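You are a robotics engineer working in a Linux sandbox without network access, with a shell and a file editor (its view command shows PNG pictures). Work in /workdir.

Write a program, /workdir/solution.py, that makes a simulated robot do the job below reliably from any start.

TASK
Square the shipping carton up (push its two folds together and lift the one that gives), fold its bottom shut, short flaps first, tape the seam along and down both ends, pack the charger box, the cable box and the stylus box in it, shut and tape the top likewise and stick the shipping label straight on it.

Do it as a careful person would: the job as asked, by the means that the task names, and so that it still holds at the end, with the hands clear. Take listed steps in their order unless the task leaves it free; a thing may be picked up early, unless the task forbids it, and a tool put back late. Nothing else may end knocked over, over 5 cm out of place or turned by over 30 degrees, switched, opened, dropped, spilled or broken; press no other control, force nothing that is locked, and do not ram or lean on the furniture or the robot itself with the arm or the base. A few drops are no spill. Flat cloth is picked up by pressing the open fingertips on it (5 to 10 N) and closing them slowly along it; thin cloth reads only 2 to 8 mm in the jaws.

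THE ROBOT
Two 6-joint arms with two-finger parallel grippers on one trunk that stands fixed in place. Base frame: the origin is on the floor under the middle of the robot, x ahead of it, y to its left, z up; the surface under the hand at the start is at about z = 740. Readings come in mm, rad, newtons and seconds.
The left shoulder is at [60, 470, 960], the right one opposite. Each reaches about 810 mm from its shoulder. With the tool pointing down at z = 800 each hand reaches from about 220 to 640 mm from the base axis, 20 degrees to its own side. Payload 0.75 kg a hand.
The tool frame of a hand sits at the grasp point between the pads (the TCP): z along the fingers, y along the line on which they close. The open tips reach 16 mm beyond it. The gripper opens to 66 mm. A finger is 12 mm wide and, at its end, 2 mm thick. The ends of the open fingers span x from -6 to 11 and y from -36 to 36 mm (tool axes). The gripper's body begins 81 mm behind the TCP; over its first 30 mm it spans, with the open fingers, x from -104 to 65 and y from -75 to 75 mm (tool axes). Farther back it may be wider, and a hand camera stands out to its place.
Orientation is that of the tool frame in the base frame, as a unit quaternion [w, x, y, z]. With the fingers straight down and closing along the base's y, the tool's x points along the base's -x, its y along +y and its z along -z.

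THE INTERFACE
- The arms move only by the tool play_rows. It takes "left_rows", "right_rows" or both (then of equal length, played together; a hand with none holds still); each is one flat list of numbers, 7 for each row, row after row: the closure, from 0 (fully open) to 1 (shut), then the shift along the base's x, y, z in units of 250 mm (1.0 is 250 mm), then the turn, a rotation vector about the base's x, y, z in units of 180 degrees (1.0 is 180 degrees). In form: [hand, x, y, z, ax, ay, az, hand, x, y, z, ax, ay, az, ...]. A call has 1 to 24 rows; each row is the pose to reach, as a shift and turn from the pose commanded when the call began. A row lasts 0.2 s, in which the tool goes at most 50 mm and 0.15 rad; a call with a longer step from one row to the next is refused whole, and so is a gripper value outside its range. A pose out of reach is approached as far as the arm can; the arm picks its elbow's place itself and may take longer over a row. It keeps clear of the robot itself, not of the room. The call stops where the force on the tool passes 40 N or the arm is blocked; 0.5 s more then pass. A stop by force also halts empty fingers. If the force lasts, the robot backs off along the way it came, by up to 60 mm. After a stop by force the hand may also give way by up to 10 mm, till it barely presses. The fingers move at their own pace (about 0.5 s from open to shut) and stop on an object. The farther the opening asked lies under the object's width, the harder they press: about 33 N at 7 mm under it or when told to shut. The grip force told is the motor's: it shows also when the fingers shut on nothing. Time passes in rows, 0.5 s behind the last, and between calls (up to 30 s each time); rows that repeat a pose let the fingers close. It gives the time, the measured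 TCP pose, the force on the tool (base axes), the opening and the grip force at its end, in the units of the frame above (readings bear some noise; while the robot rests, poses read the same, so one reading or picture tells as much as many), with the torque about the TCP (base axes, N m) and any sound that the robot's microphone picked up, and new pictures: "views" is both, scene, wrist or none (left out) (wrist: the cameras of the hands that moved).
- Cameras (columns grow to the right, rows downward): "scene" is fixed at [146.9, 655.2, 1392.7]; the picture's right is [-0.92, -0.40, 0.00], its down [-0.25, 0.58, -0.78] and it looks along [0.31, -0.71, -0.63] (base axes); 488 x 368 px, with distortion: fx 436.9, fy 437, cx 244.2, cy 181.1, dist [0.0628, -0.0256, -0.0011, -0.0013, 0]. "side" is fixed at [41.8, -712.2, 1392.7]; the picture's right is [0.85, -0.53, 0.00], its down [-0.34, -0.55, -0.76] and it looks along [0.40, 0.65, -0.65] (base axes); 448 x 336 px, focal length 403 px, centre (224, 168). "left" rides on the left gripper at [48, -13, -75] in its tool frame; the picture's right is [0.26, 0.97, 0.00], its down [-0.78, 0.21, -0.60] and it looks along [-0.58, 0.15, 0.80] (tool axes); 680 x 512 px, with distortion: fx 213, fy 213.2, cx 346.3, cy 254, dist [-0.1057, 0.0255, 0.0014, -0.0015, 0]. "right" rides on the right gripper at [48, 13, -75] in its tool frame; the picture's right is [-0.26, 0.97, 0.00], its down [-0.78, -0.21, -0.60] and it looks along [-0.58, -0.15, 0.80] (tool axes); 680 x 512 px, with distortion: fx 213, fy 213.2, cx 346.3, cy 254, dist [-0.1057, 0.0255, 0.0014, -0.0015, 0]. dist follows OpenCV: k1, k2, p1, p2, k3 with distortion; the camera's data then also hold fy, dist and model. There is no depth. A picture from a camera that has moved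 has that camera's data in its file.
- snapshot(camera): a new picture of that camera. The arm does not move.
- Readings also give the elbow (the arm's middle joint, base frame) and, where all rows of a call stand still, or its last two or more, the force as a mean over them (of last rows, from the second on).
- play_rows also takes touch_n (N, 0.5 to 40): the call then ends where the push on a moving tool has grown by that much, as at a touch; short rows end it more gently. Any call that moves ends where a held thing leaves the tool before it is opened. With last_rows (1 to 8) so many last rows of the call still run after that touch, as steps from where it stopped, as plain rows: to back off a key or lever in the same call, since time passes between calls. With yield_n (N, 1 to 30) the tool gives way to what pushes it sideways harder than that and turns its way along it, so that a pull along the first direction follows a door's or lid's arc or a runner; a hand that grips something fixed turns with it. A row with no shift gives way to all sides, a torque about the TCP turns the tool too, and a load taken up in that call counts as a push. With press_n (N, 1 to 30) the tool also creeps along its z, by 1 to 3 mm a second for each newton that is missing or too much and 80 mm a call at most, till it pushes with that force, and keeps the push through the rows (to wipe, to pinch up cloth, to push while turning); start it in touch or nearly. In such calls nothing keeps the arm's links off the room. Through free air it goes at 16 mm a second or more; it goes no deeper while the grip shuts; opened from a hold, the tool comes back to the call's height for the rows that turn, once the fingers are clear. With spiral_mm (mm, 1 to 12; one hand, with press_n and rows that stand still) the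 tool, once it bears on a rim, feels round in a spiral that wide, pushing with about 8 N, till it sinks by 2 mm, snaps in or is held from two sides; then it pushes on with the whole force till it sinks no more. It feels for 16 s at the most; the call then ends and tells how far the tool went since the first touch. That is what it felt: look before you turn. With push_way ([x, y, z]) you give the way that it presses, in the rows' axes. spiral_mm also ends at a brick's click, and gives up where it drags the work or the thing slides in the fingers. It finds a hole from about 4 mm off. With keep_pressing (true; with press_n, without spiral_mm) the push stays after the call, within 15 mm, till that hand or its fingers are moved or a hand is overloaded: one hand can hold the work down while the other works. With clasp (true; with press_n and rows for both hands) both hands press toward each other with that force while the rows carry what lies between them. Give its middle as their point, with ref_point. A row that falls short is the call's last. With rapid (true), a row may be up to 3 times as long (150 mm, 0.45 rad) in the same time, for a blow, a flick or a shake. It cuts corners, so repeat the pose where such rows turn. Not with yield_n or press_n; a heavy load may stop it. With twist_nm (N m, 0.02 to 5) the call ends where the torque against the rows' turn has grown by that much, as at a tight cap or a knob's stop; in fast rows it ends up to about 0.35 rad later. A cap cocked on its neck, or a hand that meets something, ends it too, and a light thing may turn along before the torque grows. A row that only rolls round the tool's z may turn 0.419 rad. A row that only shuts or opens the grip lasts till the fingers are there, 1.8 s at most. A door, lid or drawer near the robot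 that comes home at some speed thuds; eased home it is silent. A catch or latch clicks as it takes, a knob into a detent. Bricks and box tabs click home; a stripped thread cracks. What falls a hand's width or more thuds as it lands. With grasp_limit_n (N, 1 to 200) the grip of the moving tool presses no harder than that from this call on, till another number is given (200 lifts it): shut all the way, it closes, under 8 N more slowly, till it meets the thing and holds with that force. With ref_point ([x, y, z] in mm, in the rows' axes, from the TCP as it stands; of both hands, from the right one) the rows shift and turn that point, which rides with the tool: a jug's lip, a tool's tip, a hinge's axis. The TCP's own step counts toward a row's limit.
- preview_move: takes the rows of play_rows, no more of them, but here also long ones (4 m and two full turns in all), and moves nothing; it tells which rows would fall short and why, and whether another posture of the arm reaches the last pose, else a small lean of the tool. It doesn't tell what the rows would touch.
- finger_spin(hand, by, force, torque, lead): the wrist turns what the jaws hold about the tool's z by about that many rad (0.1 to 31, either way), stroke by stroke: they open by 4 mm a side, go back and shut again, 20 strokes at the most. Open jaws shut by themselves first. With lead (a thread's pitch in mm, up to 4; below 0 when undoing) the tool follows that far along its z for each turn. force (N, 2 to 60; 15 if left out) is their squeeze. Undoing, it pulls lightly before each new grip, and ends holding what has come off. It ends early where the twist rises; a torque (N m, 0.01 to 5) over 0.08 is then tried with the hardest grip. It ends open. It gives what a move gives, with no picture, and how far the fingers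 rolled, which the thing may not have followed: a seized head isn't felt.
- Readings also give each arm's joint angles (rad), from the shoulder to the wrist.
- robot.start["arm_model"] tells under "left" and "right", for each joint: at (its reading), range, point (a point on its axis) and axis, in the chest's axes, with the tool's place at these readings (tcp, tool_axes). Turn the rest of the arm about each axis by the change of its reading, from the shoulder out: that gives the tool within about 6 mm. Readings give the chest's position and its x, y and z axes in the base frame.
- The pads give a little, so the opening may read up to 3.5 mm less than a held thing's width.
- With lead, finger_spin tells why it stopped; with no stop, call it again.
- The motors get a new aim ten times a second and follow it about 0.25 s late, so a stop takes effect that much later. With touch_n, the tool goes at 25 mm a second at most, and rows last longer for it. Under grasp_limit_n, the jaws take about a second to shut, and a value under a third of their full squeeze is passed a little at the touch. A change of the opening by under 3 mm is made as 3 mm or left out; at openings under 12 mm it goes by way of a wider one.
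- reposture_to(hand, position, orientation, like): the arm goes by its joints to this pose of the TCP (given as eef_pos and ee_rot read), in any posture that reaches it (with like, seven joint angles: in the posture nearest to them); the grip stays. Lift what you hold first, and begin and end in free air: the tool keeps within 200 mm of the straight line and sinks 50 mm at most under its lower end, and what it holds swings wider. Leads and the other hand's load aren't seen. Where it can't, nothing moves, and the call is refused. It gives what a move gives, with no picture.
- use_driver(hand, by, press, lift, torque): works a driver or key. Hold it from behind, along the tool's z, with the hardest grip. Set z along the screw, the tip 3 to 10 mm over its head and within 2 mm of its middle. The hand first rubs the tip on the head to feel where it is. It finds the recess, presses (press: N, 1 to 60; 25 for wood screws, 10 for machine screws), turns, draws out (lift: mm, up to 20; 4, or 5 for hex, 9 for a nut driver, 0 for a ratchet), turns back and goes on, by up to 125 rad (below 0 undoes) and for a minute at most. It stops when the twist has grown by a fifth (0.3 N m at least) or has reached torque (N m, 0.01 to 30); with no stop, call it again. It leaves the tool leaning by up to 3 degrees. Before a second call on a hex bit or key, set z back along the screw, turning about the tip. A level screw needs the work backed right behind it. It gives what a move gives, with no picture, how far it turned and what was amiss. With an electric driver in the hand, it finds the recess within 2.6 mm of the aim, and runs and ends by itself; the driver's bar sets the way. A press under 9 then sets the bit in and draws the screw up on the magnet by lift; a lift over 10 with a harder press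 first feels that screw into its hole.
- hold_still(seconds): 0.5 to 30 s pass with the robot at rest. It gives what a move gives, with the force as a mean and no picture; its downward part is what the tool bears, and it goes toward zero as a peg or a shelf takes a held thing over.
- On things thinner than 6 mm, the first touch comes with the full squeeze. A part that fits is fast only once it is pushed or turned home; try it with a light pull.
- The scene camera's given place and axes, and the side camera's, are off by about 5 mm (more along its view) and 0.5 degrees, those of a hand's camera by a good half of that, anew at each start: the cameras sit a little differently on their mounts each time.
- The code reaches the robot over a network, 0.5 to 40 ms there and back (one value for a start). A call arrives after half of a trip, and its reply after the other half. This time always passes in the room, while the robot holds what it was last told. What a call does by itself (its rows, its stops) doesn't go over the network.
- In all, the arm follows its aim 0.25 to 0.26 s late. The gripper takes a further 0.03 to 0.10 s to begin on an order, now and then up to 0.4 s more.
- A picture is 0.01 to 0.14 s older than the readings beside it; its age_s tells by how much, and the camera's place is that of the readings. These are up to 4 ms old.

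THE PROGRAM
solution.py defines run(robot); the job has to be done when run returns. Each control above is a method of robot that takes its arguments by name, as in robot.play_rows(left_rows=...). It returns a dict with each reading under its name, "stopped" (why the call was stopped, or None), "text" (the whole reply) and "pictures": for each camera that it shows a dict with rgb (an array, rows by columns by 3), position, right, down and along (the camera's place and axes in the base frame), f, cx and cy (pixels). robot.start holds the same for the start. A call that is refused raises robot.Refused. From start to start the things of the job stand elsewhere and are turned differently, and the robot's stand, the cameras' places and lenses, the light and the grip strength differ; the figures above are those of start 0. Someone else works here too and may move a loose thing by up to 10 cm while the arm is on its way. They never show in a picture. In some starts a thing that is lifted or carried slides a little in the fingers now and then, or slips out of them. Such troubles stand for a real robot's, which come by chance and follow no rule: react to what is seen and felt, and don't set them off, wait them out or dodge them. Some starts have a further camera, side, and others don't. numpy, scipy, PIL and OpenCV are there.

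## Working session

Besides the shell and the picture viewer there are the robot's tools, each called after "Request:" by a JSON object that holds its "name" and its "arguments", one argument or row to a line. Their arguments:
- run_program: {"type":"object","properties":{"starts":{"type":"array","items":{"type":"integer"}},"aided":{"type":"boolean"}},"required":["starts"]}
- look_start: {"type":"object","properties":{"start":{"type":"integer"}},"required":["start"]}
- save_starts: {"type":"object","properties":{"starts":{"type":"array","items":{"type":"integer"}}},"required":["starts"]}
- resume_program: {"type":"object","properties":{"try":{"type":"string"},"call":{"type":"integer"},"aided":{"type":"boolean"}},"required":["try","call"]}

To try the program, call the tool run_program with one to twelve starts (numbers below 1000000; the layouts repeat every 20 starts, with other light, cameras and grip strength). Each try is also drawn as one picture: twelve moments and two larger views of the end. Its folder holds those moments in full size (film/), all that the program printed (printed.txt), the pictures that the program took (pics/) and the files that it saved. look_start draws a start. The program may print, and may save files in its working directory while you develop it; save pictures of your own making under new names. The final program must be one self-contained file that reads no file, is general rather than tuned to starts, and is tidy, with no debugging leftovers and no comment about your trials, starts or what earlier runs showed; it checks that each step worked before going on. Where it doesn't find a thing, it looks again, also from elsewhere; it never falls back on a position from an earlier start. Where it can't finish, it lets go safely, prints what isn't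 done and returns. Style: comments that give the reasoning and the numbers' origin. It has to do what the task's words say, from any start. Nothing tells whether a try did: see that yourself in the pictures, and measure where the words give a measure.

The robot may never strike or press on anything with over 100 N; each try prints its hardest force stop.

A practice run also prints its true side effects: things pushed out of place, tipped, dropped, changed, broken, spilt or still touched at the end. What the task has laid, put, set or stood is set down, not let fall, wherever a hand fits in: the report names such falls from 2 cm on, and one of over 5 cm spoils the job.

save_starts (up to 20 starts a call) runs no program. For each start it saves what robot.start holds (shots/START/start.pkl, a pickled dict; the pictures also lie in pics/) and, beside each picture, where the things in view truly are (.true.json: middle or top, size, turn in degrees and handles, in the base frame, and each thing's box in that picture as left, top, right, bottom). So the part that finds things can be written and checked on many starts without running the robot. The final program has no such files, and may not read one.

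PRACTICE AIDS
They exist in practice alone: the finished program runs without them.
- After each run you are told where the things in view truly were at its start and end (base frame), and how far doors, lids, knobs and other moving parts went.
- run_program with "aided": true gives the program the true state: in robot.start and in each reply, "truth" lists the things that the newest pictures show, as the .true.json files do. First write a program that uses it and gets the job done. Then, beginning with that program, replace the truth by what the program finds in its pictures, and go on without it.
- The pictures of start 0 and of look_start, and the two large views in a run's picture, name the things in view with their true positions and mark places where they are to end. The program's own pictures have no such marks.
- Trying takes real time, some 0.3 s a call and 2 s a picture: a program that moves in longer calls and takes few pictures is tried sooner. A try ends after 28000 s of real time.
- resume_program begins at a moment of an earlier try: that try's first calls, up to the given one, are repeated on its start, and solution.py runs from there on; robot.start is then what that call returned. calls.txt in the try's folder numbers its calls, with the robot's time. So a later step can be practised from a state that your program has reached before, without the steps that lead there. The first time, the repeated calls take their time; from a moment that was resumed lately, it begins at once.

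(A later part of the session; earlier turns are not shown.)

```bash
cd /workdir && cat src/70_form.py
```

```text
# --------------------------------------------------------- squaring the carton

def lying(flat, angle=90):
    """The carton where the flat one lay, its right wall raised by this angle: its front wall stays on the table."""
    a = np.radians(angle)
    return Carton(flat @ shift(0, WIDE / 2 * (1 - np.cos(a)), BOARD + WIDE / 2 * np.sin(a)) @ turn(EY, -90), angle - 90)


def pin_runs(flat):
    """The left hand's shut tips come down beside the left fold and slide into its notch."""
    return [[flat @ tipped(p, heading, dip, roll) for p in ((0, 195, 80), (0, 191, 0.5), (0, 185, 0.5))]
            for heading in (-90, -70, -110) for dip in (42, 45) for roll in (90, -90)]


def scoop(flat, side, angle, inward=0.0, up=0.0):
    """The right hand's lower fingertip in the right fold's notch, the right wall raised by this angle."""
    a, radius = np.radians(angle), np.interp(angle, (70, 90), (150, 146))
    tip = (0, -36 - radius * np.cos(a) + inward, 3.7 + radius * np.sin(a) + up)
    return flat @ tipped(tip, 90, np.interp(angle, (0, 90, 135), (62, 39.5, 66.5)), 90 * side, (4, -33 * side, 16))


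def scoop_runs(flat, start=2):
    return [[scoop(flat, side, start, -14, 70)] + [scoop(flat, side, angle) for angle in np.linspace(start, 134, 6)]
            for side in (1, -1)]


def flap_hold(carton, dip, aside, s, side=FAR):
    """The right hand's pinch on a long flap."""
    return (carton.flap(side) @ shift(0, 0, 58) @ turn(EZ, 90 * side) @ turn(EY, dip) @ turn(EX, aside)
            @ aim((0, 0, 0), -EZ, s * EX) @ pose(-vec(*CONTACT)))


def lift_runs(frame, site, skew=0.0, height=STANDING):
    """The right hand pinches the lying carton's upper flap and stands the carton up, its middle at this height."""
    steps = np.linspace(0, 1, 10)
    way = [blend(frame, moved(site, height * EZ), s) for s in steps]
    for step, a in zip(way, steps * np.pi / 2):
        step[2, 3] = TABLE + height * np.sin(a) + (WIDE / 2 + 1) * np.cos(a)
    # The flap has play in the fingers, so the hand leads by 16 degrees to get the carton over its dead centre.
    runs = [[flap_hold(Carton(f, skew), lead, aside, side) for f, lead in zip(way + way[-1:], [16] * 10 + [0])]
            for aside in (-10, 0, 10, 30) for side in (1, -1)]
    return [[run[0] @ shift(0, 0, -45)] + run + [moved(run[-1], 35 * EZ)] for run in runs]


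def zones(flat, site):
    """The parts of the table that the squaring and the later work need."""
    return [block(flat, (290, 400, 100)), block(flat, (190, 640, 100)), block(site, (270, 480, 100))]


def drag(job, goal):
    """Slide the flat carton to this place with the right hand's fingertips pressed on its middle."""
    rig, flat, right = job.rig, job.flat, job.rig.arms["right"]
    holds = [flat @ aim((0, -10, 12.5), turn(EX, lean)[:3, :3] @ -EZ, s * EX) @ shift(0, 0, -16) for lean in (0, 20) for s in (1, -1)]
    way = goal[:3, 3] - flat[:3, 3]
    rig.grip({"right": 66})
    hold = holds[rig.approach("right", [[moved(h, 60 * EZ), h, moved(h, way)] for h in holds], ("carton", "table"))]
    # A reading of 16 N is some 10 N of true push.
    for depth in range(-4, 13, 2):
        rig.move({"right": moved(hold, -depth * EZ)}, 60)
        if right.force[2] > 16:
            break
    rig.move({"right": moved(right.goal, way)}, 60)
    rig.move({"right": moved(right.goal, (right.goal - right.tool)[:3, 3] * (1, 1, 0))})
    rig.move({"right": moved(right.tool, 70 * EZ)})
    job.lay_flat(moved(flat, way))


def swivel(job, goal):
    """Turn the flat carton to the goal's heading by a push on an edge, near a corner; False if there is no room for it.
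    It turns about a point some 75 mm beyond its middle."""
    rig, flat = job.rig, job.flat
    angle = yaw_of(inv(flat) @ goal)
    mirror, pushes = vec(np.sign(angle), 1, 1), []
    for point, way, centre in (((-131, -150, 4), EX, 75 * EY), ((129, 150, 4), -EX, -75 * EY),
                               ((100, -186, 4), EY, -110 * EX), ((-100, 186, 4), -EY, 110 * EX)):
        point, way = point * mirror, way * mirror
        turned = [flat @ turn(EZ, a, centre * mirror) for a in np.linspace(0, angle, 4)]
        tips = [at(flat, point - 10 * way)] + [at(frame, point) for frame in turned] + [at(turned[-1], point - 6 * way)]
        if lying_room(job, turned[-1]) > min(lying_room(job, flat) - 3, 0):
            pushes += [(gap(turned[-1], goal)[0], turned[-1], [tipped(tip, heading, dip, roll) for tip in
                                                               [tips[0] + 50 * EZ] + tips + [tips[-1] + 50 * EZ]])
                       for heading, dip in ((0, 88), (30, 70), (70, 70)) for roll in (0, 180)]
    rig.grip({"right": 0})
    for _, end, run in sorted(pushes, key=lambda push: push[0]):
        if rig.rate("right", run, ("carton", "table"))[2] > 5:
            rig.approach("right", [run], ("carton", "table"))
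            rig.move({"right": run[1:]}, 60)
            job.lay_flat(end)
            return True
    return False


def open_up(job, start, press):
    """Push the folds together and lift the right one, from the angle at which the right wall stands. The creases
    spring back by about 45 degrees, so the wall is taken on to 134 degrees, which is as far as it goes."""
    rig, flat, (left, right) = job.rig, job.flat, job.rig.arms.values()

    def pin(inward, up=-6):
        return flat @ shift(0, -inward, up) @ inv(flat) @ touching

    def tip():
        return at(inv(flat) @ right.tool, (4, -33 * side, 16))

    def apart():
        return np.linalg.norm((at(inv(flat) @ left.tool, (4, 0, 16)) - tip())[1:])

    def squeeze(angle, inward, up=0, until=0):
        """Lead the right hand inward till the folds are that near or it reads 22 N, some 17 of them true.
        The push bends its wrist, which lowers the tip by a fifth of the overlap."""
        for inward in range(inward, 46, 5):
            rig.move({"right": scoop(flat, side, angle, inward, up + inward / 5)}, 40, blocked=True)
            if apart() < until or -right.force @ flat[:3, 1] > 22:
                break
        return inward

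    def gives(up):
        """The fold's edge is 7 mm high, and only a push near its hinge starts the walls apart. The tip comes to it from
        below, since a touch from above tips the carton. Gives the overlap that has taken the wall to 23 degrees, or None."""
        rig.move({"right": [scoop(flat, side, 2, -16, z) for z in (12, -4, up)]}, 50)
        rig.settle("right"); print('   ready', tip()); st()
        rig.move({"left": pin(1), "right": scoop(flat, side, 2, -2, up)}, 40)
        rig.move({"left": pin(4), "right": scoop(flat, side, 2, 6, up)}, 40, blocked=True)
        inward = squeeze(2, 12, up)
        before = apart(); print('   pushed', tip(), 'up %.1f apart %.1f inward %d' % (up, before, inward)); st()
        if before > 360:
            rig.move({"right": [scoop(flat, side, angle, inward - less, 2) for angle, less in ((5, 0), (10, 1), (16, 4), (23, 7))]}, 40)
            # At 23 degrees the folds are 7 mm nearer; a carton that only rose as a plank keeps its length.
            inward = squeeze(23, inward - 7, until=before - 4.5); print('   lifted', tip(), 'apart %.1f inward %d' % (apart(), inward)); st('23')
            if 4 < before - apart() < 10:
                return inward
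        rig.move({"left": [pin(1), pin(-6)], "right": [scoop(flat, side, 8, 4), scoop(flat, side, 6, -16)]}, 40)
        return None

    job.carton, job.doubts = lying(flat, start), [lying(flat, angle) for angle in (2, 15, 30, 45, 60, 80)]
    rig.grip({"left": 0, "right": 66}, grasp_limit_n=FIRM)
    runs = pin_runs(flat)
    above, beside, touching = runs[rig.approach("left", runs, ("carton", "flaps", "table"), -3)]
    rig.move({"left": [beside, pin(-6)]})
    side = (1, -1)[rig.approach("right", scoop_runs(flat, start), ("carton", "flaps", "table", "arm"), -3)]
    if start > 12:
        rig.move({"left": pin(3), "right": scoop(flat, side, start, -10)})
        rig.settle("right")
        overlap = 12
        rig.move({"right": scoop(flat, side, start, overlap)}, 40)
    elif not (overlap := next(filter(None, map(gives, (0, 2, -2, 4, -4, 1, 6))), None)):
        raise Failed("the fold does not give")
    rig.move({"left": [pin(3)] * 7, "right": [scoop(flat, side, *step) for step in
                                              np.linspace((max(start + 5, 30), overlap), (82, 8), 7)]}, 50); st('82')
    # The left hand gets in the wall's way now. The right one bears down enough for the table's friction to take over.
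    rig.move({"left": [pin(-2), pin(-18, 0), pin(-45, 25)],
              "right": [scoop(flat, side, angle, 6, -press) for angle in (92, 100, 102)]}, 40); st('free')
    job.set_carton(lying(flat, 102))
    park(rig, "left")
    rig.move({"right": [scoop(flat, side, angle, 5, up) for angle, up in ((110, -press), (120, 0), (128, 0), (134, 0))]},
             50, rest=20); st("134")
    rig.move({"right": [scoop(flat, side, angle, 5) for angle in range(130, 79, -10)] + [scoop(flat, side, 75, -50, 30)]}, 70)
    job.set_carton(lying(flat, 82))


def stand_up(job):
    rig = job.rig
    for _ in range(3):
        if job.carton.stands:
            return
        height = TOP if job.carton.turned else STANDING
        park(rig, "left")
        runs = lift_runs(job.carton.frame, job.site, job.carton.skew, height)
        rig.grip({"right": 24})
        run = runs[rig.approach("right", runs, ("carton", "flaps"))]
        rig.move({"right": run[1]})
        rig.settle("right")
        rig.grip({"right": 0})
        job.expect(job.carton.moved_to(moved(job.site, height * EZ)))
        rig.move({"right": run[2:-1]})
        rig.grip({"right": 24})
        rig.move({"right": run[-1]})
        sight_carton(job)
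    raise Failed("the carton does not stand")


def true_up(job):
    """The right hand draws the carton to the site by its far flap, and the left one pushes the near wall till the
    corners are right: friction in the creases keeps the walls wherever they are put, some 12 degrees about square."""
    rig, carton = job.rig, job.carton
    far = Carton(moved(job.site, (carton.frame[2, 3] - TABLE) * EZ)).wall(FAR)

    def placed(skew):
        return carton.moved_to(far @ inv(Carton(np.eye(4), skew).wall(FAR)), skew)

    # A carton whose far flap is out of reach is first fetched by its near one.
    for side in (FAR, NEAR):
        runs = [[hold @ shift(0, 0, -50), hold, flap_hold(placed(carton.skew), 0, aside, s, side)]
                for aside in (10, 30, 45) for s in (1, -1) for hold in [flap_hold(carton, 0, aside, s, side)]]
        if rig.best("right", runs, ("carton", "flaps"))[2] > 0:
            break
    rig.grip({"left": 0, "right": 40})
    _, hold, there = runs[rig.approach("right", runs, ("carton", "flaps"))]
    rig.move({"right": hold})
    rig.grip({"right": 0})
    rig.move({"right": there}, 60)
    rig.settle("right")
    job.set_carton(placed(carton.skew))
    if carton.skew < -2 and side == FAR:
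        runs = [[tipped(at(placed(skew).wall(LEFT), (BOARD / 2 + 2, 52, 20)), yaw_of(job.site) - 80, dip, roll, (2, 0, 14))
                 for skew in (carton.skew - 14, 1)] for dip in (25, 35, 45) for roll in (0, 90, -90, 180)]
        clear, square_ = runs[rig.approach("left", runs, ("carton", "flaps"))]
        rig.move({"left": [square_, square_, clear]}, 50)
    rig.grip({"right": 16})
    rig.move({"right": there @ shift(0, 0, -50)})
    job.set_carton(placed(0))


# ------------------------------------------------------------------ the flaps

def push_short_flaps(job):
    """The open tube shears away between slippery fingertips. So each hand pushes with the end of a pad, which grips,
    while its other finger passes over the flap; and both push at once, since a crease is stronger than the table's friction."""
    rig, carton, runs = job.rig, job.carton, {}
    rig.grip({"left": 32, "right": 32})
    job.set_carton(carton, (LEFT, RIGHT))
    for hand, side, dips in (("left", LEFT, (40, 45)), ("right", RIGHT, (60, 70))):
        first = min(carton.flaps[UPPER_FLAPS, side], 0) - 13
        tips = [at(carton.flap(side, angle=a), (BOARD / 2, 0, 58)) for a in np.linspace(first, 98, 14)]
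        options = [[tipped(tip, yaw_of(carton.wall(side)) + 180, dip, 90 * s, (2, -16 * s, 16)) for tip in [tips[0] + 45 * EZ] + tips]
                   for dip in dips for s in (1, -1)]
        runs[hand] = options[rig.approach(hand, options, ("carton", "flaps", "worked flaps"), -8)]
    rig.move({hand: run[1:] for hand, run in runs.items()}, 60)
    rig.insist(*HANDS); cs(carton,'pushed',job.carton.turned)
    rig.robot.hold_still(seconds=2)
    rig.move({hand: run[:5:-1] + [moved(run[5], 70 * EZ)] for hand, run in runs.items()})
    carton.flaps[UPPER_FLAPS, [LEFT, RIGHT]] = 52
    job.set_carton(carton)


def pushers(carton, side, angle):
    """Runs in which the fingertips follow a long flap to this angle, on the face that they push. They come down clear of
    its edge, and for a push inward they may brace the carton first."""
    now, inward = carton.flaps[UPPER_FLAPS, side], angle > 0
    headings, dips = {NEAR: ((-55, -45), (35, 45)) if inward else ((-95, -88), (45, 52)),
                      FAR: ((100, 115, 135), (45, 55, 65)) if inward else ((0,), (70, 80, 88))}[side]
    rolls = (0, 90, -90, 180) if side == NEAR or inward else (0, 180)
    # They push toward the left end, where the left hand reaches and its body clears the short flap.
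    face = vec(BOARD / 2 + 2, 45, 55) if inward else vec(-BOARD / 2 - 2, 68, 60)
    face[1] *= 1 if side == FAR else -1
    tips = [at(carton.flap(side, angle=a), face) for a in np.linspace(min(now, 0) - 15 if inward else now + 14, angle, 14)]
    clear = tips[0] + carton.wall(side)[:3, 0] * inward * max(10, 10 - 0.8 * now)
    # The higher the brace, the less the carton tips. The near flap is still up then, and bears it close to its crease.
    lean, height = (min(now, 0), 16) if side == NEAR and now < 8 else (0, -11)
    brace = at(carton.flap(side, angle=lean), (BOARD / 2 + 5, face[1], height)) if inward else clear
    return [[tipped(tip, yaw_of(carton.frame) + carton.skew + heading, dip, roll, (2, 0, 14))
             for tip in [clear + 45 * EZ, clear, brace] + tips] for heading, dip, roll in itertools.product(headings, dips, rolls)]


def ready_pushers(job, angle):
    rig, runs = job.rig, {}
    rig.grip({"left": 0, "right": 46 * (angle < 0)})
    job.set_carton(job.carton, (NEAR, FAR))
    for hand, side in zip(HANDS, (NEAR, FAR)):
        options = pushers(job.carton, side, angle)
        runs[hand] = options[rig.approach(hand, options, ("carton", "worked flaps") + ("flaps", "arm") * (angle > 0), -8)]
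    return runs


def open_long_flaps(job, angle):
    """Bend both long flaps outward at once. Card keeps 58 % of what a fold has beyond 11 degrees."""
    rig, runs = job.rig, ready_pushers(job, angle)
    rig.move({hand: run[1:] for hand, run in runs.items()}, 70); cs(job.carton,'pushed',job.carton.turned)
    rig.robot.hold_still(seconds=2)
    rig.move({hand: run[::-1] for hand, run in runs.items()})
    job.carton.flaps[UPPER_FLAPS, [NEAR, FAR]] = 0.58 * (angle + 11)
    job.set_carton(job.carton)


def shut_long_flaps(job):
    """Fold the long flaps flat one by one, while the other hand braces the carton. False if one jams on a short flap."""
    rig, carton, runs = job.rig, job.carton, ready_pushers(job, 90)
    for hand, other, side in (("right", "left", FAR), ("left", "right", NEAR)):
        rig.move({hand: runs[hand][1:4:2], other: runs[other][1:3]}, 70)
        rig.move({hand: runs[hand][4:11]}, 70); cs(carton,'half',job.carton.turned)
        # Half way the soft wrists lag by some 25 mm. Unless that is made up, the tip slides to the flap's root.
        ways = {hand: runs[hand][10:], other: runs[other][2:3] * 7}
        leads = {h: np.clip((way[0] - rig.arms[h].tool)[:3, 3], -20, 20) for h, way in ways.items()}
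        rig.move({h: moved(way[0], leads[h]) for h, way in ways.items()}, 40)
        lags = [(way[0] - rig.arms[h].tool)[:3, 3] @ carton.frame[:3, 0] for h, way in ways.items()]
        jams = abs(lags[0] - lags[1]) > 18; print('   lags', np.array(lags), leads); cs(carton,'led',job.carton.turned)
        if not jams:
            rig.move({h: [moved(p, s * leads[h]) for p, s in zip(way, np.linspace(1, 0, 7))] for h, way in ways.items()}, 60)
            rig.insist(hand); cs(carton,'pushed',job.carton.turned)
            rig.robot.hold_still(seconds=4)
            carton.flaps[UPPER_FLAPS, side] = 50
        back = runs[hand][9 if jams else -1:2:-1]
        rig.move({hand: back, other: runs[other][2:3] * len(back)})
        if jams:
            break
    rig.move({hand: run[1::-1] for hand, run in runs.items()})
    job.set_carton(carton)
    return not jams


def crease(job, side, opening):
    """Pinch a short flap against its wall from above. Card keeps some 60 % of a fold, and a short flap that
    stands up jams the long ones, so it has to go to about 150 degrees once."""
    rig, carton = job.rig, job.carton
    park(rig, "left")
    start = carton.flaps[UPPER_FLAPS, side] - 15
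    # The inner fingertip follows the flap's arc, so that it need not slide; the outer one clears the wall.
    tips = [at(inv(carton.wall(side)) @ carton.flap(side, angle=a), (BOARD / 2, 0, 50))
            for a in np.linspace(min(start, 60), 140, 8)]
    runs = [[carton.wall(side) @ pose(p) @ turn(EY, -lean) @ aim((0, 0, 0), -EZ, s * EX) @ shift(-2, s * 32, -15)
             for p in [tips[0] + 50 * EZ] + tips] for lean in (0, 10) for s in (1, -1)]
    rig.grip({"right": 62})
    run = runs[rig.approach("right", runs, ("carton", "flaps"))]
    rig.move({"right": run[1:]}, 80); cs(carton,'down',job.carton.turned)
    rig.grip({"right": opening}); cs(carton,'pinched',job.carton.turned)
    rig.robot.hold_still(seconds=12)
    rig.grip({"right": 62})
    rig.move({"right": run[:3:-1] + [moved(run[4], 70 * EZ)]}, 80)
    carton.flaps[UPPER_FLAPS, side] = 90
    job.set_carton(carton)


def astray(job):
    """Is the carton skew, or too far from the site for the hands?"""
    off = inv(job.site) @ job.carton.frame
    return job.carton.skew < -3.5 or np.hypot(*off[:2, 3]) > 20 or abs(yaw_of(off)) > 6


def fold_shut(job):
    """Short flaps first, then the long ones, which stay half shut. Over the boxes the short ones have less room to swing."""
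    opening, in_way = dict.fromkeys((LEFT, RIGHT), 25 if job.carton.turned else 21), set()
    for _ in range(16):
        flaps = job.carton.flaps[UPPER_FLAPS]
        side = min((LEFT, RIGHT), key=lambda k: flaps[k] - 30 * (k in in_way))
        if min(flaps[NEAR], flaps[FAR]) > 40 and flaps[side] > 70:
            return
        if astray(job):
            true_up(job)
        elif flaps[side] >= 85 and not in_way:
            if not shut_long_flaps(job):
                in_way = {LEFT, RIGHT}
        elif max(flaps[NEAR], flaps[FAR]) > 5:
            open_long_flaps(job, -35)
        elif flaps[side] < 35:
            push_short_flaps(job)
        else:
            crease(job, side, opening[side])
            opening[side] = max(opening[side] - 6, 13)
            in_way.discard(side)
        sight_carton(job)
    raise Failed("the flaps are not folded in")


def splay(job):
    """Bend the long flaps outward, since the hand's body is as wide as the carton."""
    for angle in (-54, -58, -62, -66, -70, -70):
        if job.carton.flaps[UPPER_FLAPS, [NEAR, FAR]].max() < -17:
            return
        if astray(job):
            true_up(job)
        else:
            open_long_flaps(job, angle)
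        sight_carton(job)
    raise Failed("the long flaps do not stay open")


# ------------------------------------------------------------ turning it over

def pin_down(job, point, headings=(-25, -45, -65)):
    """The left hand's shut tips press on this point of the carton's frame, so that the table's friction holds it.
    The wrist is the softer the flatter the hand lies; these overlaps make about 15 N."""
    rig, point = job.rig, at(job.carton.frame, point)
    runs = [[tipped(point + z * EZ, heading, dip, roll) for z in (50, -overlap)]
            for heading in headings for dip, overlap in ((35, 30), (45, 24), (55, 17)) for roll in (0, 90)]
    rig.grip({"left": 0})
    rig.move({"left": runs[rig.approach("left", runs, ("carton", "flaps"), -5)][1]}, 60)


def lift_off(job):
    job.rig.move({"left": moved(job.rig.arms["left"].goal, 90 * EZ)})


def let_go(job):
    lift_off(job)
    park(job.rig, "left")


def tipping_runs(carton, end):
    """The right hand pinches the near lower flap by its right end and lays the carton on its far wall."""
    way = [blend(carton.frame, end, s) for s in np.linspace(0, 1, 10)]
    for step, a in zip(way, np.linspace(0, np.pi / 2, 10)):
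        step[2, 3] = TABLE + STANDING * np.cos(a) + (WIDE / 2 + BOARD) * np.sin(a)
    runs = [[step @ tipped((-(WIDE + BOARD) / 2, 17 - LONG / 2, 32 - STANDING), 90, dip, 0, CONTACT) for step in way]
            for dip in (30, 35, 40)]
    return [[run[0] @ shift(0, 0, -45)] + run + [run[-1] @ shift(0, 0, -45)] for run in runs]


def lay_down(job):
    """Only the fingers' pads hold card; their tips slide on it. So the carton is turned by a flap, in two quarter
    turns. The inner finger has to push the short flap aside, and the left hand holds the carton while it goes in and out."""
    rig = job.rig
    pin_down(job, (-58, 75, TOP))
    sight_carton(job, ["right"])
    # Turned a little to the right, the lying carton offers its flap where the wrist clears the shoulder.
    end = moved(job.site, vec(55, 0, WIDE / 2 + BOARD)) @ turn(EZ, -15) @ turn(EY, 90)
    runs = tipping_runs(job.carton, end)
    rig.grip({"right": 24})
    run = runs[rig.approach("right", runs, ("carton", "flaps"))]
    rig.move({"right": run[1]}, 40)
    rig.insist("right"); cs(job.carton,'in')
    rig.grip({"right": 0}); cs(job.carton,'pinched')
    let_go(job)
    carton = Carton(end @ turn(EY, 180), -job.carton.skew)
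    carton.flaps[LOWER_FLAPS] = 90
    job.expect(carton)
    rig.move({"right": run[2:-1]}, 70); st('tip')
    pin_down(job, (WIDE / 2 + BOARD, 85, 0)); st('pinned')
    rig.grip({"right": 14}); st('open')
    rig.move({"right": run[-1]}, 60); st('out')
    let_go(job)


def turn_over(job):
    for _ in range(3):
        if job.carton.turned:
            return stand_up(job)
        lay_down(job)
        sight_carton(job)
    raise Failed("the carton does not tip over")
```

```bash
cd /workdir && cat src/50_see.py src/55_see_carton.py src/56_see_held.py src/58_sight.py
```

```text
# ---------------------------------------------------------- finding the things

CELL = 3.0                                  # mm to a pixel of the plan views
# Mixtures of the tones that show the things' edges.
WHITER, BLUER, REDDER, CARD = (0.7, 0.5, 0), (0, 1, 0), (0, 0, -1.5), (1, 0.5, 1.67)
WHOLE_TABLE = (100, 960, -900, 620)


def plan_view(views, colour, height, region):
    """How much each place at this height has the colour, from -1 to 1, by all views; 0 where none sees it."""
    x, y = np.meshgrid(np.arange(*region[:2], CELL), np.arange(*region[2:], CELL))
    points = np.dstack([x, y, np.full(x.shape, TABLE + height)])
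    total, weights = 0, 1e-5
    for view in views:
        pixels, sight = view.project(points), view.camera[:3, 3] - points
        # Near and steep views count most.
        weight = view.sees(pixels, points) * np.maximum(sight[..., 2], 0) / (sight ** 2).sum(2)
        total, weights = total + weight * (2 * view.like(colour, pixels) - 1), weights + weight
    return np.float32(total / weights)


def oblong(length, width, x0=0, y0=0):
    """A shape tells how far each point lies outside it."""
    return lambda x, y: np.maximum(np.abs(x - x0) - length / 2, np.abs(y - y0) - width / 2)


def match(views, colour, height, region, shape, size, yaws, ground=None):
    """The poses at which a shape of this colour, with a rim of another colour or of the ground's, fits best."""
    plan = plan_view(views, colour, height, region)
    rest = plan_view(views, ground, height, region) if ground else -plan
    x, y = np.meshgrid(*[CELL * np.arange(-(size // CELL), size // CELL + 1)] * 2)
    scores = []
    for yaw in np.radians(yaws):
        out = shape(np.cos(yaw) * x + np.sin(yaw) * y, np.cos(yaw) * y - np.sin(yaw) * x)
        scores.append(sum(cv2.filter2D(image, -1, np.float32(part / part.sum() / 2), borderType=cv2.BORDER_CONSTANT)
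                          for image, part in ((plan, out < 0), (rest, (out > 0) & (out < 15)))))
    best, which = np.max(scores, 0), np.argmax(scores, 0)
    peaks = np.argwhere((best == ndimage.maximum_filter(best, 25)) & (best > max(best.max() - 0.25, 0.1)))
    return [flat_pose(region[0] + CELL * i, region[2] + CELL * j, yaws[which[j, i]], TABLE + height)
            for j, i in sorted(peaks, key=lambda p: -best[tuple(p)])[:3]]


def surest(fits):
    """Of (thing, share) pairs the one with the greatest share."""
    return max(fits, key=lambda fit: fit[1], default=(None, 0))


def fit_edges(views, images, outline, start, spread, reaches, signed=True, noise=0.7):
    """Fit a model's numbers to the edges in the views. outline(numbers, view) gives points and tangents, and spread
    how far off each number may be. Gives the numbers, and the share of the visible edges that they explain."""
    numbers = start = np.asarray(start, float)
    steps = np.diag(np.asarray(spread, float))
    for reach in reaches:
        slopes_, misfits, scales, count = [np.zeros((0, len(start)))], [np.zeros(0)], [np.zeros(0)], 0
        for view, image in zip(views, images):
            points, tangents, shown = outline(numbers, view)
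            if not shown.any():
                continue
            points, tangents = points[shown], tangents[shown]
            # Reach and misfit are in mm at the thing, since the cameras' own errors are.
            size = np.median(np.linalg.norm(points - view.camera[:3, 3], axis=1)) / view.focal[0]
            pixels, normals, good, seen = view.edges(image, points, tangents, max(reach / size, 2), signed=signed)
            here, weight = view.project(points), size / (noise + 0.5 * size)
            there = np.array([view.project(outline(numbers + 0.01 * step, view)[0][shown]) for step in steps])
            slopes_.append(weight * ((there - here) * normals).sum(2).T[good] / 0.01)
            misfits.append(weight * ((pixels - here) * normals).sum(1)[good])
            scales.append(np.full(good.sum(), max(0.4 * reach * weight / size, 1)))
            count += seen.sum()
        slope, misfit, prior = np.vstack(slopes_), np.concatenate(misfits), (start - numbers) / spread
        d = np.zeros(len(start))
        for _ in range(8):
            weighted = slope.T / (1 + ((misfit - slope @ d) / np.concatenate(scales)) ** 2)
            d = np.linalg.solve(weighted @ slope + 4 * np.eye(len(d)), weighted @ misfit + 4 * prior)
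        numbers = numbers + d * spread
    return numbers, (np.abs(misfit - slope @ d) < 1.5).sum() / (count + 5)


def fit_lying(views, tone, frame, edges, reaches=(8, 5, 3)):
    """Fit the place and turn of a thing on the table. edges(eye) gives its outline as seen from there, in its frame."""
    outlines = {view: edge_points(edges(at(inv(frame), view.camera[:3, 3])), 8) for view in views}

    def placed(d):
        return frame @ flat_pose(*d, 0)

    def outline(d, view):
        points, tangents = outlines[view]
        return at(placed(d), points), tangents @ placed(d)[:3, :3].T, np.ones(len(points), bool)

    d, share = fit_edges(views, [view.tones @ np.float32(tone) for view in views], outline, (0, 0, 0), (8, 8, 6), reaches)
    return placed(d), share


def loop(corners):
    return list(zip(corners, np.roll(corners, -1, 0)))


def silhouette(size, eye):
    """The edges round a box at the origin as seen from the eye, the box to their left."""
    edges = set()
    for k, s in itertools.product(range(3), (-1, 1)):
        if s * eye[k] > size[k] / 2:
            face = [tuple(np.roll((s, u, s * v), k)) for u, v in ((1, 1), (-1, 1), (-1, -1), (1, -1))]
            edges |= set(zip(face, face[1:] + face[:1]))
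    return [np.multiply(edge, size) / 2 for edge in sorted(edges) if edge[::-1] not in edges]


def around(frame, reach):
    return frame[0, 3] - reach, frame[0, 3] + reach, frame[1, 3] - reach, frame[1, 3] + reach


def shade(job, views, *ignore):
    for view in views:
        view.shade(job.rig.blocks(("table", "unknown") + ignore))


def find_table(job, views):
    """The table's front and left edges: up to them the wood outweighs all else."""
    x0, _, y0, _ = WHOLE_TABLE
    wood = plan_view(views, "brown", 0, WHOLE_TABLE) - 0.1

    def cells(start, a, b):
        return slice(int((a - start) / CELL), int((b - start) / CELL))

    job.front = 450 - CELL * np.argmax(np.cumsum(wood[cells(y0, -600, 200), cells(x0, x0, 450)].mean(0)[::-1]))
    job.left_edge = CELL * np.argmax(np.cumsum(wood[cells(y0, 0, 620), cells(x0, job.front, job.front + 450)].mean(1)))


def spot_leaflet(job, views):
    """Its white face rises from the wood along a 420 mm line, and leans back by 20 degrees."""
    face = [(0, -210, 0), (96, -210, 265), (96, 210, 265), (0, 210, 0)]
    feet = match(views, "white", 0, (job.front + 250, 960, -700, 300),
                 lambda x, y: oblong(24, 420, 12)(x, y) + 99 * (x > 24), 240, range(-40, 41, 2))
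    for foot in feet[:1]:
        job.put_leaflet(fit_lying(views, WHITER, foot, lambda eye: loop(face), (15, 8, 4))[0] @ shift(96, 0, 0) @ turn(EZ, 90))
    return bool(feet)


def label_edges(eye):
    return loop([(u * LABEL[0] / 2, v * LABEL[1] / 2, 0) for u, v in ((1, 1), (-1, 1), (-1, -1), (1, -1))])


def spot_label(job, views, region):
    """A white oblong on the feeder, which is 75 mm high, dark, and lies under all of it but one end."""
    shade(job, views, "label", "feeder")
    label, share = surest(fit_lying(views, WHITER, frame, label_edges)
                          for frame in match(views, "white", 75, region, oblong(*LABEL), 90, range(-90, 90, 4)))
    print('   label share %.2f' % share)
    if share < 0.35:
        return False
    dark = plan_view(views, "black", 75, around(label, 120))
    ends = [at(label, [(s * 70, y, 0) for y in range(-45, 46, 10)])[:, :2] - label[:2, 3] for s in (1, -1)]
    ahead, back = (dark[tuple(((end + 120) / CELL).astype(int).T[::-1])].mean() for end in ends)
    job.put_label(label @ turn(EZ, 180 * (back > ahead)))
    return True


def spot_gun(job, views, region):
    """The lying gun, by its red parts: the handle and the hub."""
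    middle = vec(-90.5, -17.5, 0)
    hub = loop([(38 + 37 * np.cos(a), 10 + 37 * np.sin(a), 26) for a in np.radians(range(0, 360, 20))])

    def shape(x, y):
        return np.minimum(oblong(125, 23, *middle[:2])(x, y), np.hypot(x - 38, y - 10) - 37)

    def edges(eye):
        return [edge + middle for edge in silhouette((125, 21, 28), eye - middle)] + hub

    shade(job, views, "gun")
    gun, share = surest(fit_lying(views, REDDER, moved(frame, -19 * EZ), edges)
                        for frame in match(views, "red", 48, region, shape, 170, range(0, 360, 4)))
    print('   gun share %.2f' % share)
    if share > 0.35:
        job.put_gun(gun)
    return share > 0.35


BOX_COLOURS = {"stylus box": "black", "cable box": "blue", "charger box": "white"}


def spot_box(job, views, region, box, sizes):
    """The box on the table in this region, lying in one of the ways that the sizes tell."""
    def fits(size):
        for frame in match(views, BOX_COLOURS[box.name], size[2], region, oblong(*size[:2]), size[0] / 2 + 24,
                           range(0, 180, 4), "brown"):
            frame, share = fit_lying(views, BLUER, moved(frame, -size[2] / 2 * EZ), lambda eye: silhouette(size, eye))
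            yield (frame, size), share

    shade(job, views, box.name)
    found, share = surest(fit for size in sizes for fit in fits(size))
    print('   %s share %.2f' % (box.name, share))
    if share < 0.25:
        return False
    frame, box.size = found
    job.put(box, frame if box.frame is None or frame[:3, 0] @ box.frame[:3, 0] > 0 else frame @ turn(EZ, 180))
    return True


# ------------------------------------------------------ seeing the carton
# Card differs little from the wood, so the carton is found by its edges alone.

def exposed(view, points, blocks):
    """Which points on the carton's edges its own panels do not hide."""
    sight = points - view.camera[:3, 3]
    return first_hit(view.camera[:3, 3], sight, blocks) > np.linalg.norm(sight, axis=1) - 6


def search_place(views, carton, reach, turns, step):
    """The carton shifted and turned to where its edges find most support."""
    spots = np.dstack(np.meshgrid(*[np.arange(-reach, reach + 1, step)] * 2, 0)[:3]).reshape(-1, 1, 3)
    best = (-np.inf, None)
    for yaw in turns:
        turned = carton.changed(yaw=yaw)
        points, tangents = edge_points(turned.edges(), 4)
        scores = 0
        for view in views:
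            shown = exposed(view, points, turned.blocks())
            scores = scores + view.support(spots + points[shown], tangents[shown]).sum(1)
        best = max(best, (scores.max(), turned.changed(*spots[scores.argmax(), 0, :2])), key=lambda b: b[0])
    return best[1]


def search_flaps(views, carton):
    """Set each upper flap to the angle with most support; one that no camera sees stays as it is thought to be."""
    for side in (FAR, NEAR, LEFT, RIGHT):
        if side % 2 and carton.flaps[UPPER_FLAPS, [FAR, NEAR]].min() > 35:
            break
        angles = np.arange(-80, 111 if side % 2 else 91, 2.5)
        points, tangents = edge_points([edge for a in angles for edge in carton.flap_edges(side, angle=a)], 6)
        # The other flaps' angles are in doubt too, so only the long ones count as hiding the short ones.
        blocks = carton.blocks()[:4] + (carton.blocks()[4:8:2] if side % 2 else [])
        scores = sum(view.support(points, tangents) * exposed(view, points, blocks) for view in views)
        scores = scores.reshape(len(angles), -1).sum(1) - np.minimum(np.abs(angles - carton.flaps[UPPER_FLAPS, side]) / 10, 3)
        carton.flaps[UPPER_FLAPS, side] = angles[scores.argmax()]


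def fit_carton(views, carton, reaches):
    @functools.cache
    def model(d):
        changed = carton.changed(*d)
        return edge_points(changed.edges(), 7), changed.blocks()

    def outline(d, view):
        (points, tangents), blocks = model(tuple(d))
        return points, tangents, exposed(view, points, blocks)

    d, share = fit_edges(views, [view.tones for view in views], outline, np.zeros(8), (8, 8, 5, 6, 8, 8, 8, 8), reaches, False)
    return carton.changed(*d), share


def measure_carton(views, guess, wide):
    """The carton as the views show it, from a guess at it; and the share of its edges that were found."""
    reach, turns = (120, range(-44, 45, 4)) if wide else (36, range(-12, 13, 3))
    carton = search_place(views, guess, reach, turns, 6)
    for reaches in ((6, 4), (4, 3)):
        if not carton.taped:
            search_flaps(views, carton)
        carton, share = fit_carton(views, carton, reaches)
    return carton, share


def tape_gaps(job, views):
    """Where no view shows tape: mm along the seam from its middle, going on down the end walls."""
    along = np.arange(-155, 156, 10)
    points = at(job.carton.frame, np.c_[0 * along, np.clip(along, -END - 2, END + 2), TOP + 1 - np.maximum(np.abs(along) - END, 0)])
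    taped = [view.sees(pixels, points) & exposed(view, points, job.carton.blocks()) & (view.like("orange", pixels) > 0.5)
             for view in views for pixels in [view.project(points)]]
    return along[~np.any(taped, 0)]


# ------------------------------------------------- seeing what a hand holds
# What the right hand's camera shows of the gun: the handle, and the end and sides of the plate under the roll.

GRIP = [(-48, -28, -12), (-100, -28, -12), (-152, -28, -12), (-152, -7, -12), (-100, -7, -12), (-48, -7, -12)]
PLATE = [(-9, -34, -29), (-39, -31, -29), (-39, 23, -29), (-9, 23.4, -29)]


def swung(gun, d):
    """The gun shifted in its own axes and turned by degrees about the grip."""
    return gun @ pose(HANDLE + d[:3], rot_of(np.radians(d[3:]))) @ pose(-HANDLE)


def fit_hold(view, gun):
    """The held gun's pose: it can swing about the fingertips, slide between them, and has some play.
    Its red handle gives that roughly, the sharp edges of its plate exactly."""
    def fit(image, edges, starts, reaches):
        points, tangents = edge_points(edges, 10)

        def outline(d, _):
            return at(swung(gun, d), points), tangents @ swung(gun, d)[:3, :3].T, np.ones(len(points), bool)

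        return surest(fit_edges([view], [image], outline, d, (12, 3, 8, 3, 20, 8), reaches, image.ndim == 2, 0.5 * (image.ndim == 2))
                      for d in starts)

    handle, plate = list(zip(GRIP, GRIP[1:])), [((-39, -29, -25), (-39, 21, -25)), *zip(PLATE, PLATE[1:])]
    d, _ = fit(view.tones @ np.float32(REDDER), handle + [((-39, -9, -25), (-39, -26, -25))],
               [vec(0, 0, 0, 0, lean, 0) for lean in (0, -20, 20)], (15, 12, 8, 5, 3))
    d, share = fit(view.rgb / 100, handle + 2 * plate, [d + vec(x, 0, 0, 0, 0, 0) for x in (0, -3, 3)], (6, 6, 4, 3, 2, 1, 0.7, 0.7))
    return swung(gun, d), share


# ------------------------------------------------------------------- looking

def survey_views(rig, attempt=0):
    """Views of the whole table; each further attempt takes them from other places."""
    views = []
    for hand, spots in (("right", ((330, -270, 80), (620, -250, 55), (420, -590, 80))),
                        ("left", ((300, 40, 88), (520, 40, 65), (380, 300, 85)))):
        park(rig, HANDS[hand == "left"])
        for x, y, dip in spots:
            target = vec(x + (0, 40, -40)[attempt], y + (0, 90, -90)[attempt], TABLE)
            gaze(rig, hand, target, (0, 20 * SIDE[hand]), (dip,), 340 if dip > 60 else 420, (0, 180))
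            views.append(look(rig, hand))
    park(rig, "left")
    return views + [look(rig, name) for name in rig.fixed]


def seek(job, name, spot, views=None):
    """Look over the table, again and again, till spot finds its thing in the views."""
    if not (views and spot(views)) and not any(spot(survey_views(job.rig, attempt)) for attempt in range(3)):
        raise Failed("the %s is not found" % name)


def table_top(job):
    return job.front, job.front + 600, -900, job.left_edge - 15


def survey(job):
    rig = job.rig
    # Till the things are found, the arms keep above the low ones and away from the leaflet at the back.
    rig.things["unknown"] = [block(shift(400, 0, TABLE), (1000, 2000, 180)), block(shift(780, -200, TABLE), (500, 1200, 540))]
    flat, views = calibrate(rig)
    job.lay_flat(flat)
    views += survey_views(rig)
    shade(job, views)
    find_table(job, views)
    seek(job, "leaflet", lambda v: spot_leaflet(job, v), views)
    seek(job, "label", lambda v: spot_label(job, v, table_top(job)), views)
    seek(job, "tape gun", lambda v: spot_gun(job, v, table_top(job)), views)
    for box in job.boxes.values():
        seek(job, box.name, lambda v: spot_box(job, v, table_top(job), box, [box.size]), views)
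    del rig.things["unknown"]


def sight_box(job, hand, box):
    """Is the box still under this hand? If so, its place is known more exactly."""
    return spot_box(job, [look(job.rig, hand)], around(box.frame, 110), box, [box.size])


def find_box(job, box):
    """A box that has fallen may lie on any face, and also in the carton."""
    if job.carton and job.carton.turned and shows_inside(job, box):
        return job.put_inside(box)
    length, width, height = BOXES[box.name]
    sizes = [(length, width, height), (length, height, width)] + [(width, height, length)] * (length < 100)
    seek(job, box.name, lambda views: spot_box(job, views, table_top(job), box, sizes))


def sight_flat(job):
    rig = job.rig
    park(rig, "left")
    for reach, dip in ((130, 80), (250, 70), (250, 88)):
        gaze(rig, "right", job.flat[:3, 3], (0, 20), (dip,), 330, (0, 180))
        views = look_round(rig)
        shade(job, views, "carton")
        region = around(job.flat, reach)
        flat = find_flat(views[1], region[:2], region[2:], yaw_of(job.flat) + vec(-45, 46))
        flat, share = fit_lying(views, CARD, flat, lambda eye: flat_outline()[:10], (10, 6, 3))
        print('   flat share %.2f' % share)
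        if share > 0.5:
            return job.lay_flat(flat)
    raise Failed("the flat carton is not found")


def carton_views(job, hands, distance=350):
    """Views from all cameras; these hands first turn theirs to the carton."""
    middle = at(job.carton.frame, (0, 0, 25))
    for hand in hands:
        gaze(job.rig, hand, middle, np.array((65, 80)) * SIDE[hand], (45,), distance)
    views = look_round(job.rig)
    shade(job, views, "carton", "flaps", "worked flaps")
    return views


def sight_carton(job, hands=HANDS):
    """A true fit explains 60 to 85 % of the visible edges, one that is a centimetre off about half."""
    for distance, least in ((350, 0.58), (400, 0.45)):
        views = carton_views(job, hands, distance)
        carton, share = measure_carton(views, job.carton, False)
        if share < 0.68:
            carton, share = surest([(carton, share)] + [measure_carton(views, guess, True) for guess in [job.carton] + job.doubts])
        print('   carton share %.2f' % share)
        if share > least:
            job.doubts = []
            job.set_carton(carton)
            return views
    raise Failed("the carton is not found")


def shows_inside(job, box):
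    """Does the box's colour show in the carton, on a third of its narrow side at least?"""
    gaze(job.rig, "right", job.carton.frame[:3, 3], (0, 30), (80, 88), 230, (0, 180, 90, -90))
    view = look(job.rig, "right")
    x, y = np.meshgrid(np.arange(-70, 71, CELL), np.arange(-105, 106, CELL))
    points = at(job.carton.frame, np.dstack([x, y, np.full(x.shape, 30 - RIM[LEFT])]))
    pixels = view.project(points)
    area = CELL ** 2 * (view.sees(pixels) & (view.like(BOX_COLOURS[box.name], pixels) > 0.5)).sum()
    print('   inside', box.name, area)
    return area > BOXES[box.name][0] * BOXES[box.name][2] / 3


def sight_gun(job):
    if not spot_gun(job, [look(job.rig, "right")], around(job.gun, 200)):
        seek(job, "tape gun", lambda views: spot_gun(job, views, table_top(job)))


def sight_hold(job):
    view, tool = look(job.rig, "right"), job.rig.arms["right"].tool
    view.free[:] = 1
    gun, share = fit_hold(view, tool @ job.hold)
    print('   hold share %.2f' % share)
    if share < 0.4:
        raise Failed("the tape gun is not in the hand")
    set_hold(job, inv(tool) @ gun)


def sight_label(job, move=True):
    if move:
        gaze(job.rig, "left", job.label[:3, 3], (-20, -50), (65,), 170, (0, 180, 90, -90))
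    if not spot_label(job, [look(job.rig, "left")], around(job.label, 170)):
        seek(job, "label", lambda views: spot_label(job, views, table_top(job)))


def sight_held_label(job):
    gaze(job.rig, "right", at(job.carton.frame, (LABEL_PLACE, -20, TOP + 70)), (90,), (60, 70), 170, (0, 180))
    look_round(job.rig)
```

```bash
cd /workdir && cat oo; ls runs/090_start15; grep -n "" runs/090_start15/out.txt | sed -n '/^[0-9]*:.*#38[0-9]/,$p' | cut -c1-170 | head -50; sed -n 392,415p runs/090_start15/calls.txt | cut -c1-150
```

```text
#!/bin/bash
# oo [RUN] : condensed log
cd /workdir; D=${1:-$(ls -d runs/* | tail -1)}; echo $D; grep -v "share\|approach\|'steer'\|sight_hold\|~~~\|\^\^\^" $D/out.txt | cut -c1-220
calls.txt
data.pkl
film
film.png
log.pkl
out.txt
pics
printed.txt
solution.py
state_166.pkl
state_185.pkl
state_276.pkl
state_65.pkl
179:#382 (-139, 4, 78) roller [  -8. -145.   -8.] phi 75 lean -2 play -1 e [-1.  1. -2.] C [ 374. -220.] 2 
180:   hold share 0.88
181:#384 sight_hold lean 62.4 (60.1) handle [20.  0. 11.] roller err [ -2.   2. -14.]
182:#384 ('steer', -134, -4, 78) roller [  -9. -139.  -16.] phi 75 lean -3 play -0 e [ 0.  1. -1.] C [ 374. -220.] 2 
183:   hold share 0.87
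184:#386 sight_hold lean 61.8 (59.2) handle [20.  1. 12.] roller err [ -2.  -0. -15.]
185:#386 ('steer', -134, -4, 78) roller [  11. -137.  -10.] phi 77 lean 3 play -0 e [-0.  1. -3.] C [ 374. -220.] 2 
186:   hold share 0.88
187:#388 sight_hold lean 61.7 (60.1) handle [20.  0. 12.] roller err [ -2.   2. -11.]
188:#388 ('steer', -134, -4, 78) roller [   7. -138.  -11.] phi 76 lean 2 play -1 e [ 0. -0. -3.] C [ 374. -220.] 2 
189:   hold share 0.78
190:#390 sight_hold lean 62.0 (60.1) handle [20.  0. 12.] roller err [ -2.  -0. -13.]
191:#390 ('steer', -134, -4, 78) roller [   7. -137.   -7.] phi 77 lean 2 play 0 e [ 0. -0. -2.] C [ 374. -220.] 2 
192:#391 (-111, -1, 78) roller [  12. -126.  -20.] phi 74 lean 3 play -3 e [-0. -6. -0.] C [ 374. -220.] 2 rip
193:#392 (-111, -47, 78) roller [  11. -125.  -65.] phi 73 lean 3 play -3 e [ 1. -4.  2.] C [ 374. -220.] 2 rip
194:#393 (-243, -45, 40) roller [   1. -259.  -58.] phi 36 lean 1 play -4 e [-0.  1. -4.] C [ 374. -220.] 2 snap
195:#394 (-223, 60, 20) roller [   4. -242.   51.] phi 16 lean 1 play -4 e [ 2. -2. -6.] C [ 374. -220.] 2 
196:   gun share 0.33
197:   gun share 0.24
198:   gun share 0.45
199:#440 sight_gun err -91 -3 -115.9
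200:   carton share 0.63
201:#446 sight_carton [ 369. -221.  866.] y2 err [-5 -1  0  0  0  0] skew 2 (2) [90 90 90 90] ([90 93 90 94])
202:   gaps [125 135 145]
203:   approach right 0 of 1 gap 82 [-0.9  0.1  2.1  0.   0.9 -2.2]
204:   gun share 0.21
205:   gun share 0.12
206:   gun share 0.45
207:#489 sight_gun err -92 -3 -115.1
208:   gun share 0.20
209:   gun share 0.09
210:   gun share 0.44
211:#528 sight_gun err -91 -3 -116.0
212:   hold share 0.37
213:Trouble with taping the bottom: the tape gun is not in the hand.
214:#540 TROUBLE Failed('the tape gun is not in the hand') work_at:2406 tape:2146 take_gun:1999 hang:2012 g:2557 sight_hold:1350
215:#540  l[ 309  382 1111] e[-3  2 -2] F[4 0 0] w66 r[ 366 -519 1057] e[ 0  1 -1] F[ 7 -3  3] w0 C [ 297 -226  866] y-88 t90 wall 92?,92 b:93,94,90,90 t:1?,0,0,0
216:   carton share 0.63
217:#550 sight_carton [ 369. -221.  866.] y2 err [-5 -1  0  0  0  0] skew 2 (2) [90 90 90 90] ([90 93 90 94])
218:   approach right 0 of 1 gap 81 [-0.9  0.1  2.1  0.   0.9 -2.2]
219:   gun share 0.20
220:   gun share 0.09
221:   gun share 0.44
222:#590 sight_gun err -91 -3 -115.9
223:   gun share 0.25
224:   gun share 0.11
225:   gun share 0.43
226:#630 sight_gun err -92 -2 -116.2
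227:   hold share 0.36
228:Trouble with taping the bottom: the tape gun is not in the hand.
392 713.2 s play_rows
393 716.1 s play_rows
394 718.5 s play_rows
395 720.2 s play_rows
396 724.8 s play_rows
397 728.3 s play_rows
398 729.6 s play_rows
399 730.9 s play_rows
400 732.2 s play_rows
401 737.5 s play_rows
402 738.7 s play_rows
403 740.4 s play_rows
404 741.9 s play_rows
405 741.9 s snapshot
406 747.9 s play_rows
407 749.0 s play_rows
408 749.0 s snapshot
409 750.7 s play_rows
410 750.8 s snapshot
411 754.3 s play_rows
412 754.3 s snapshot
413 757.7 s play_rows
414 763.1 s play_rows
415 765.3 s play_rows
```

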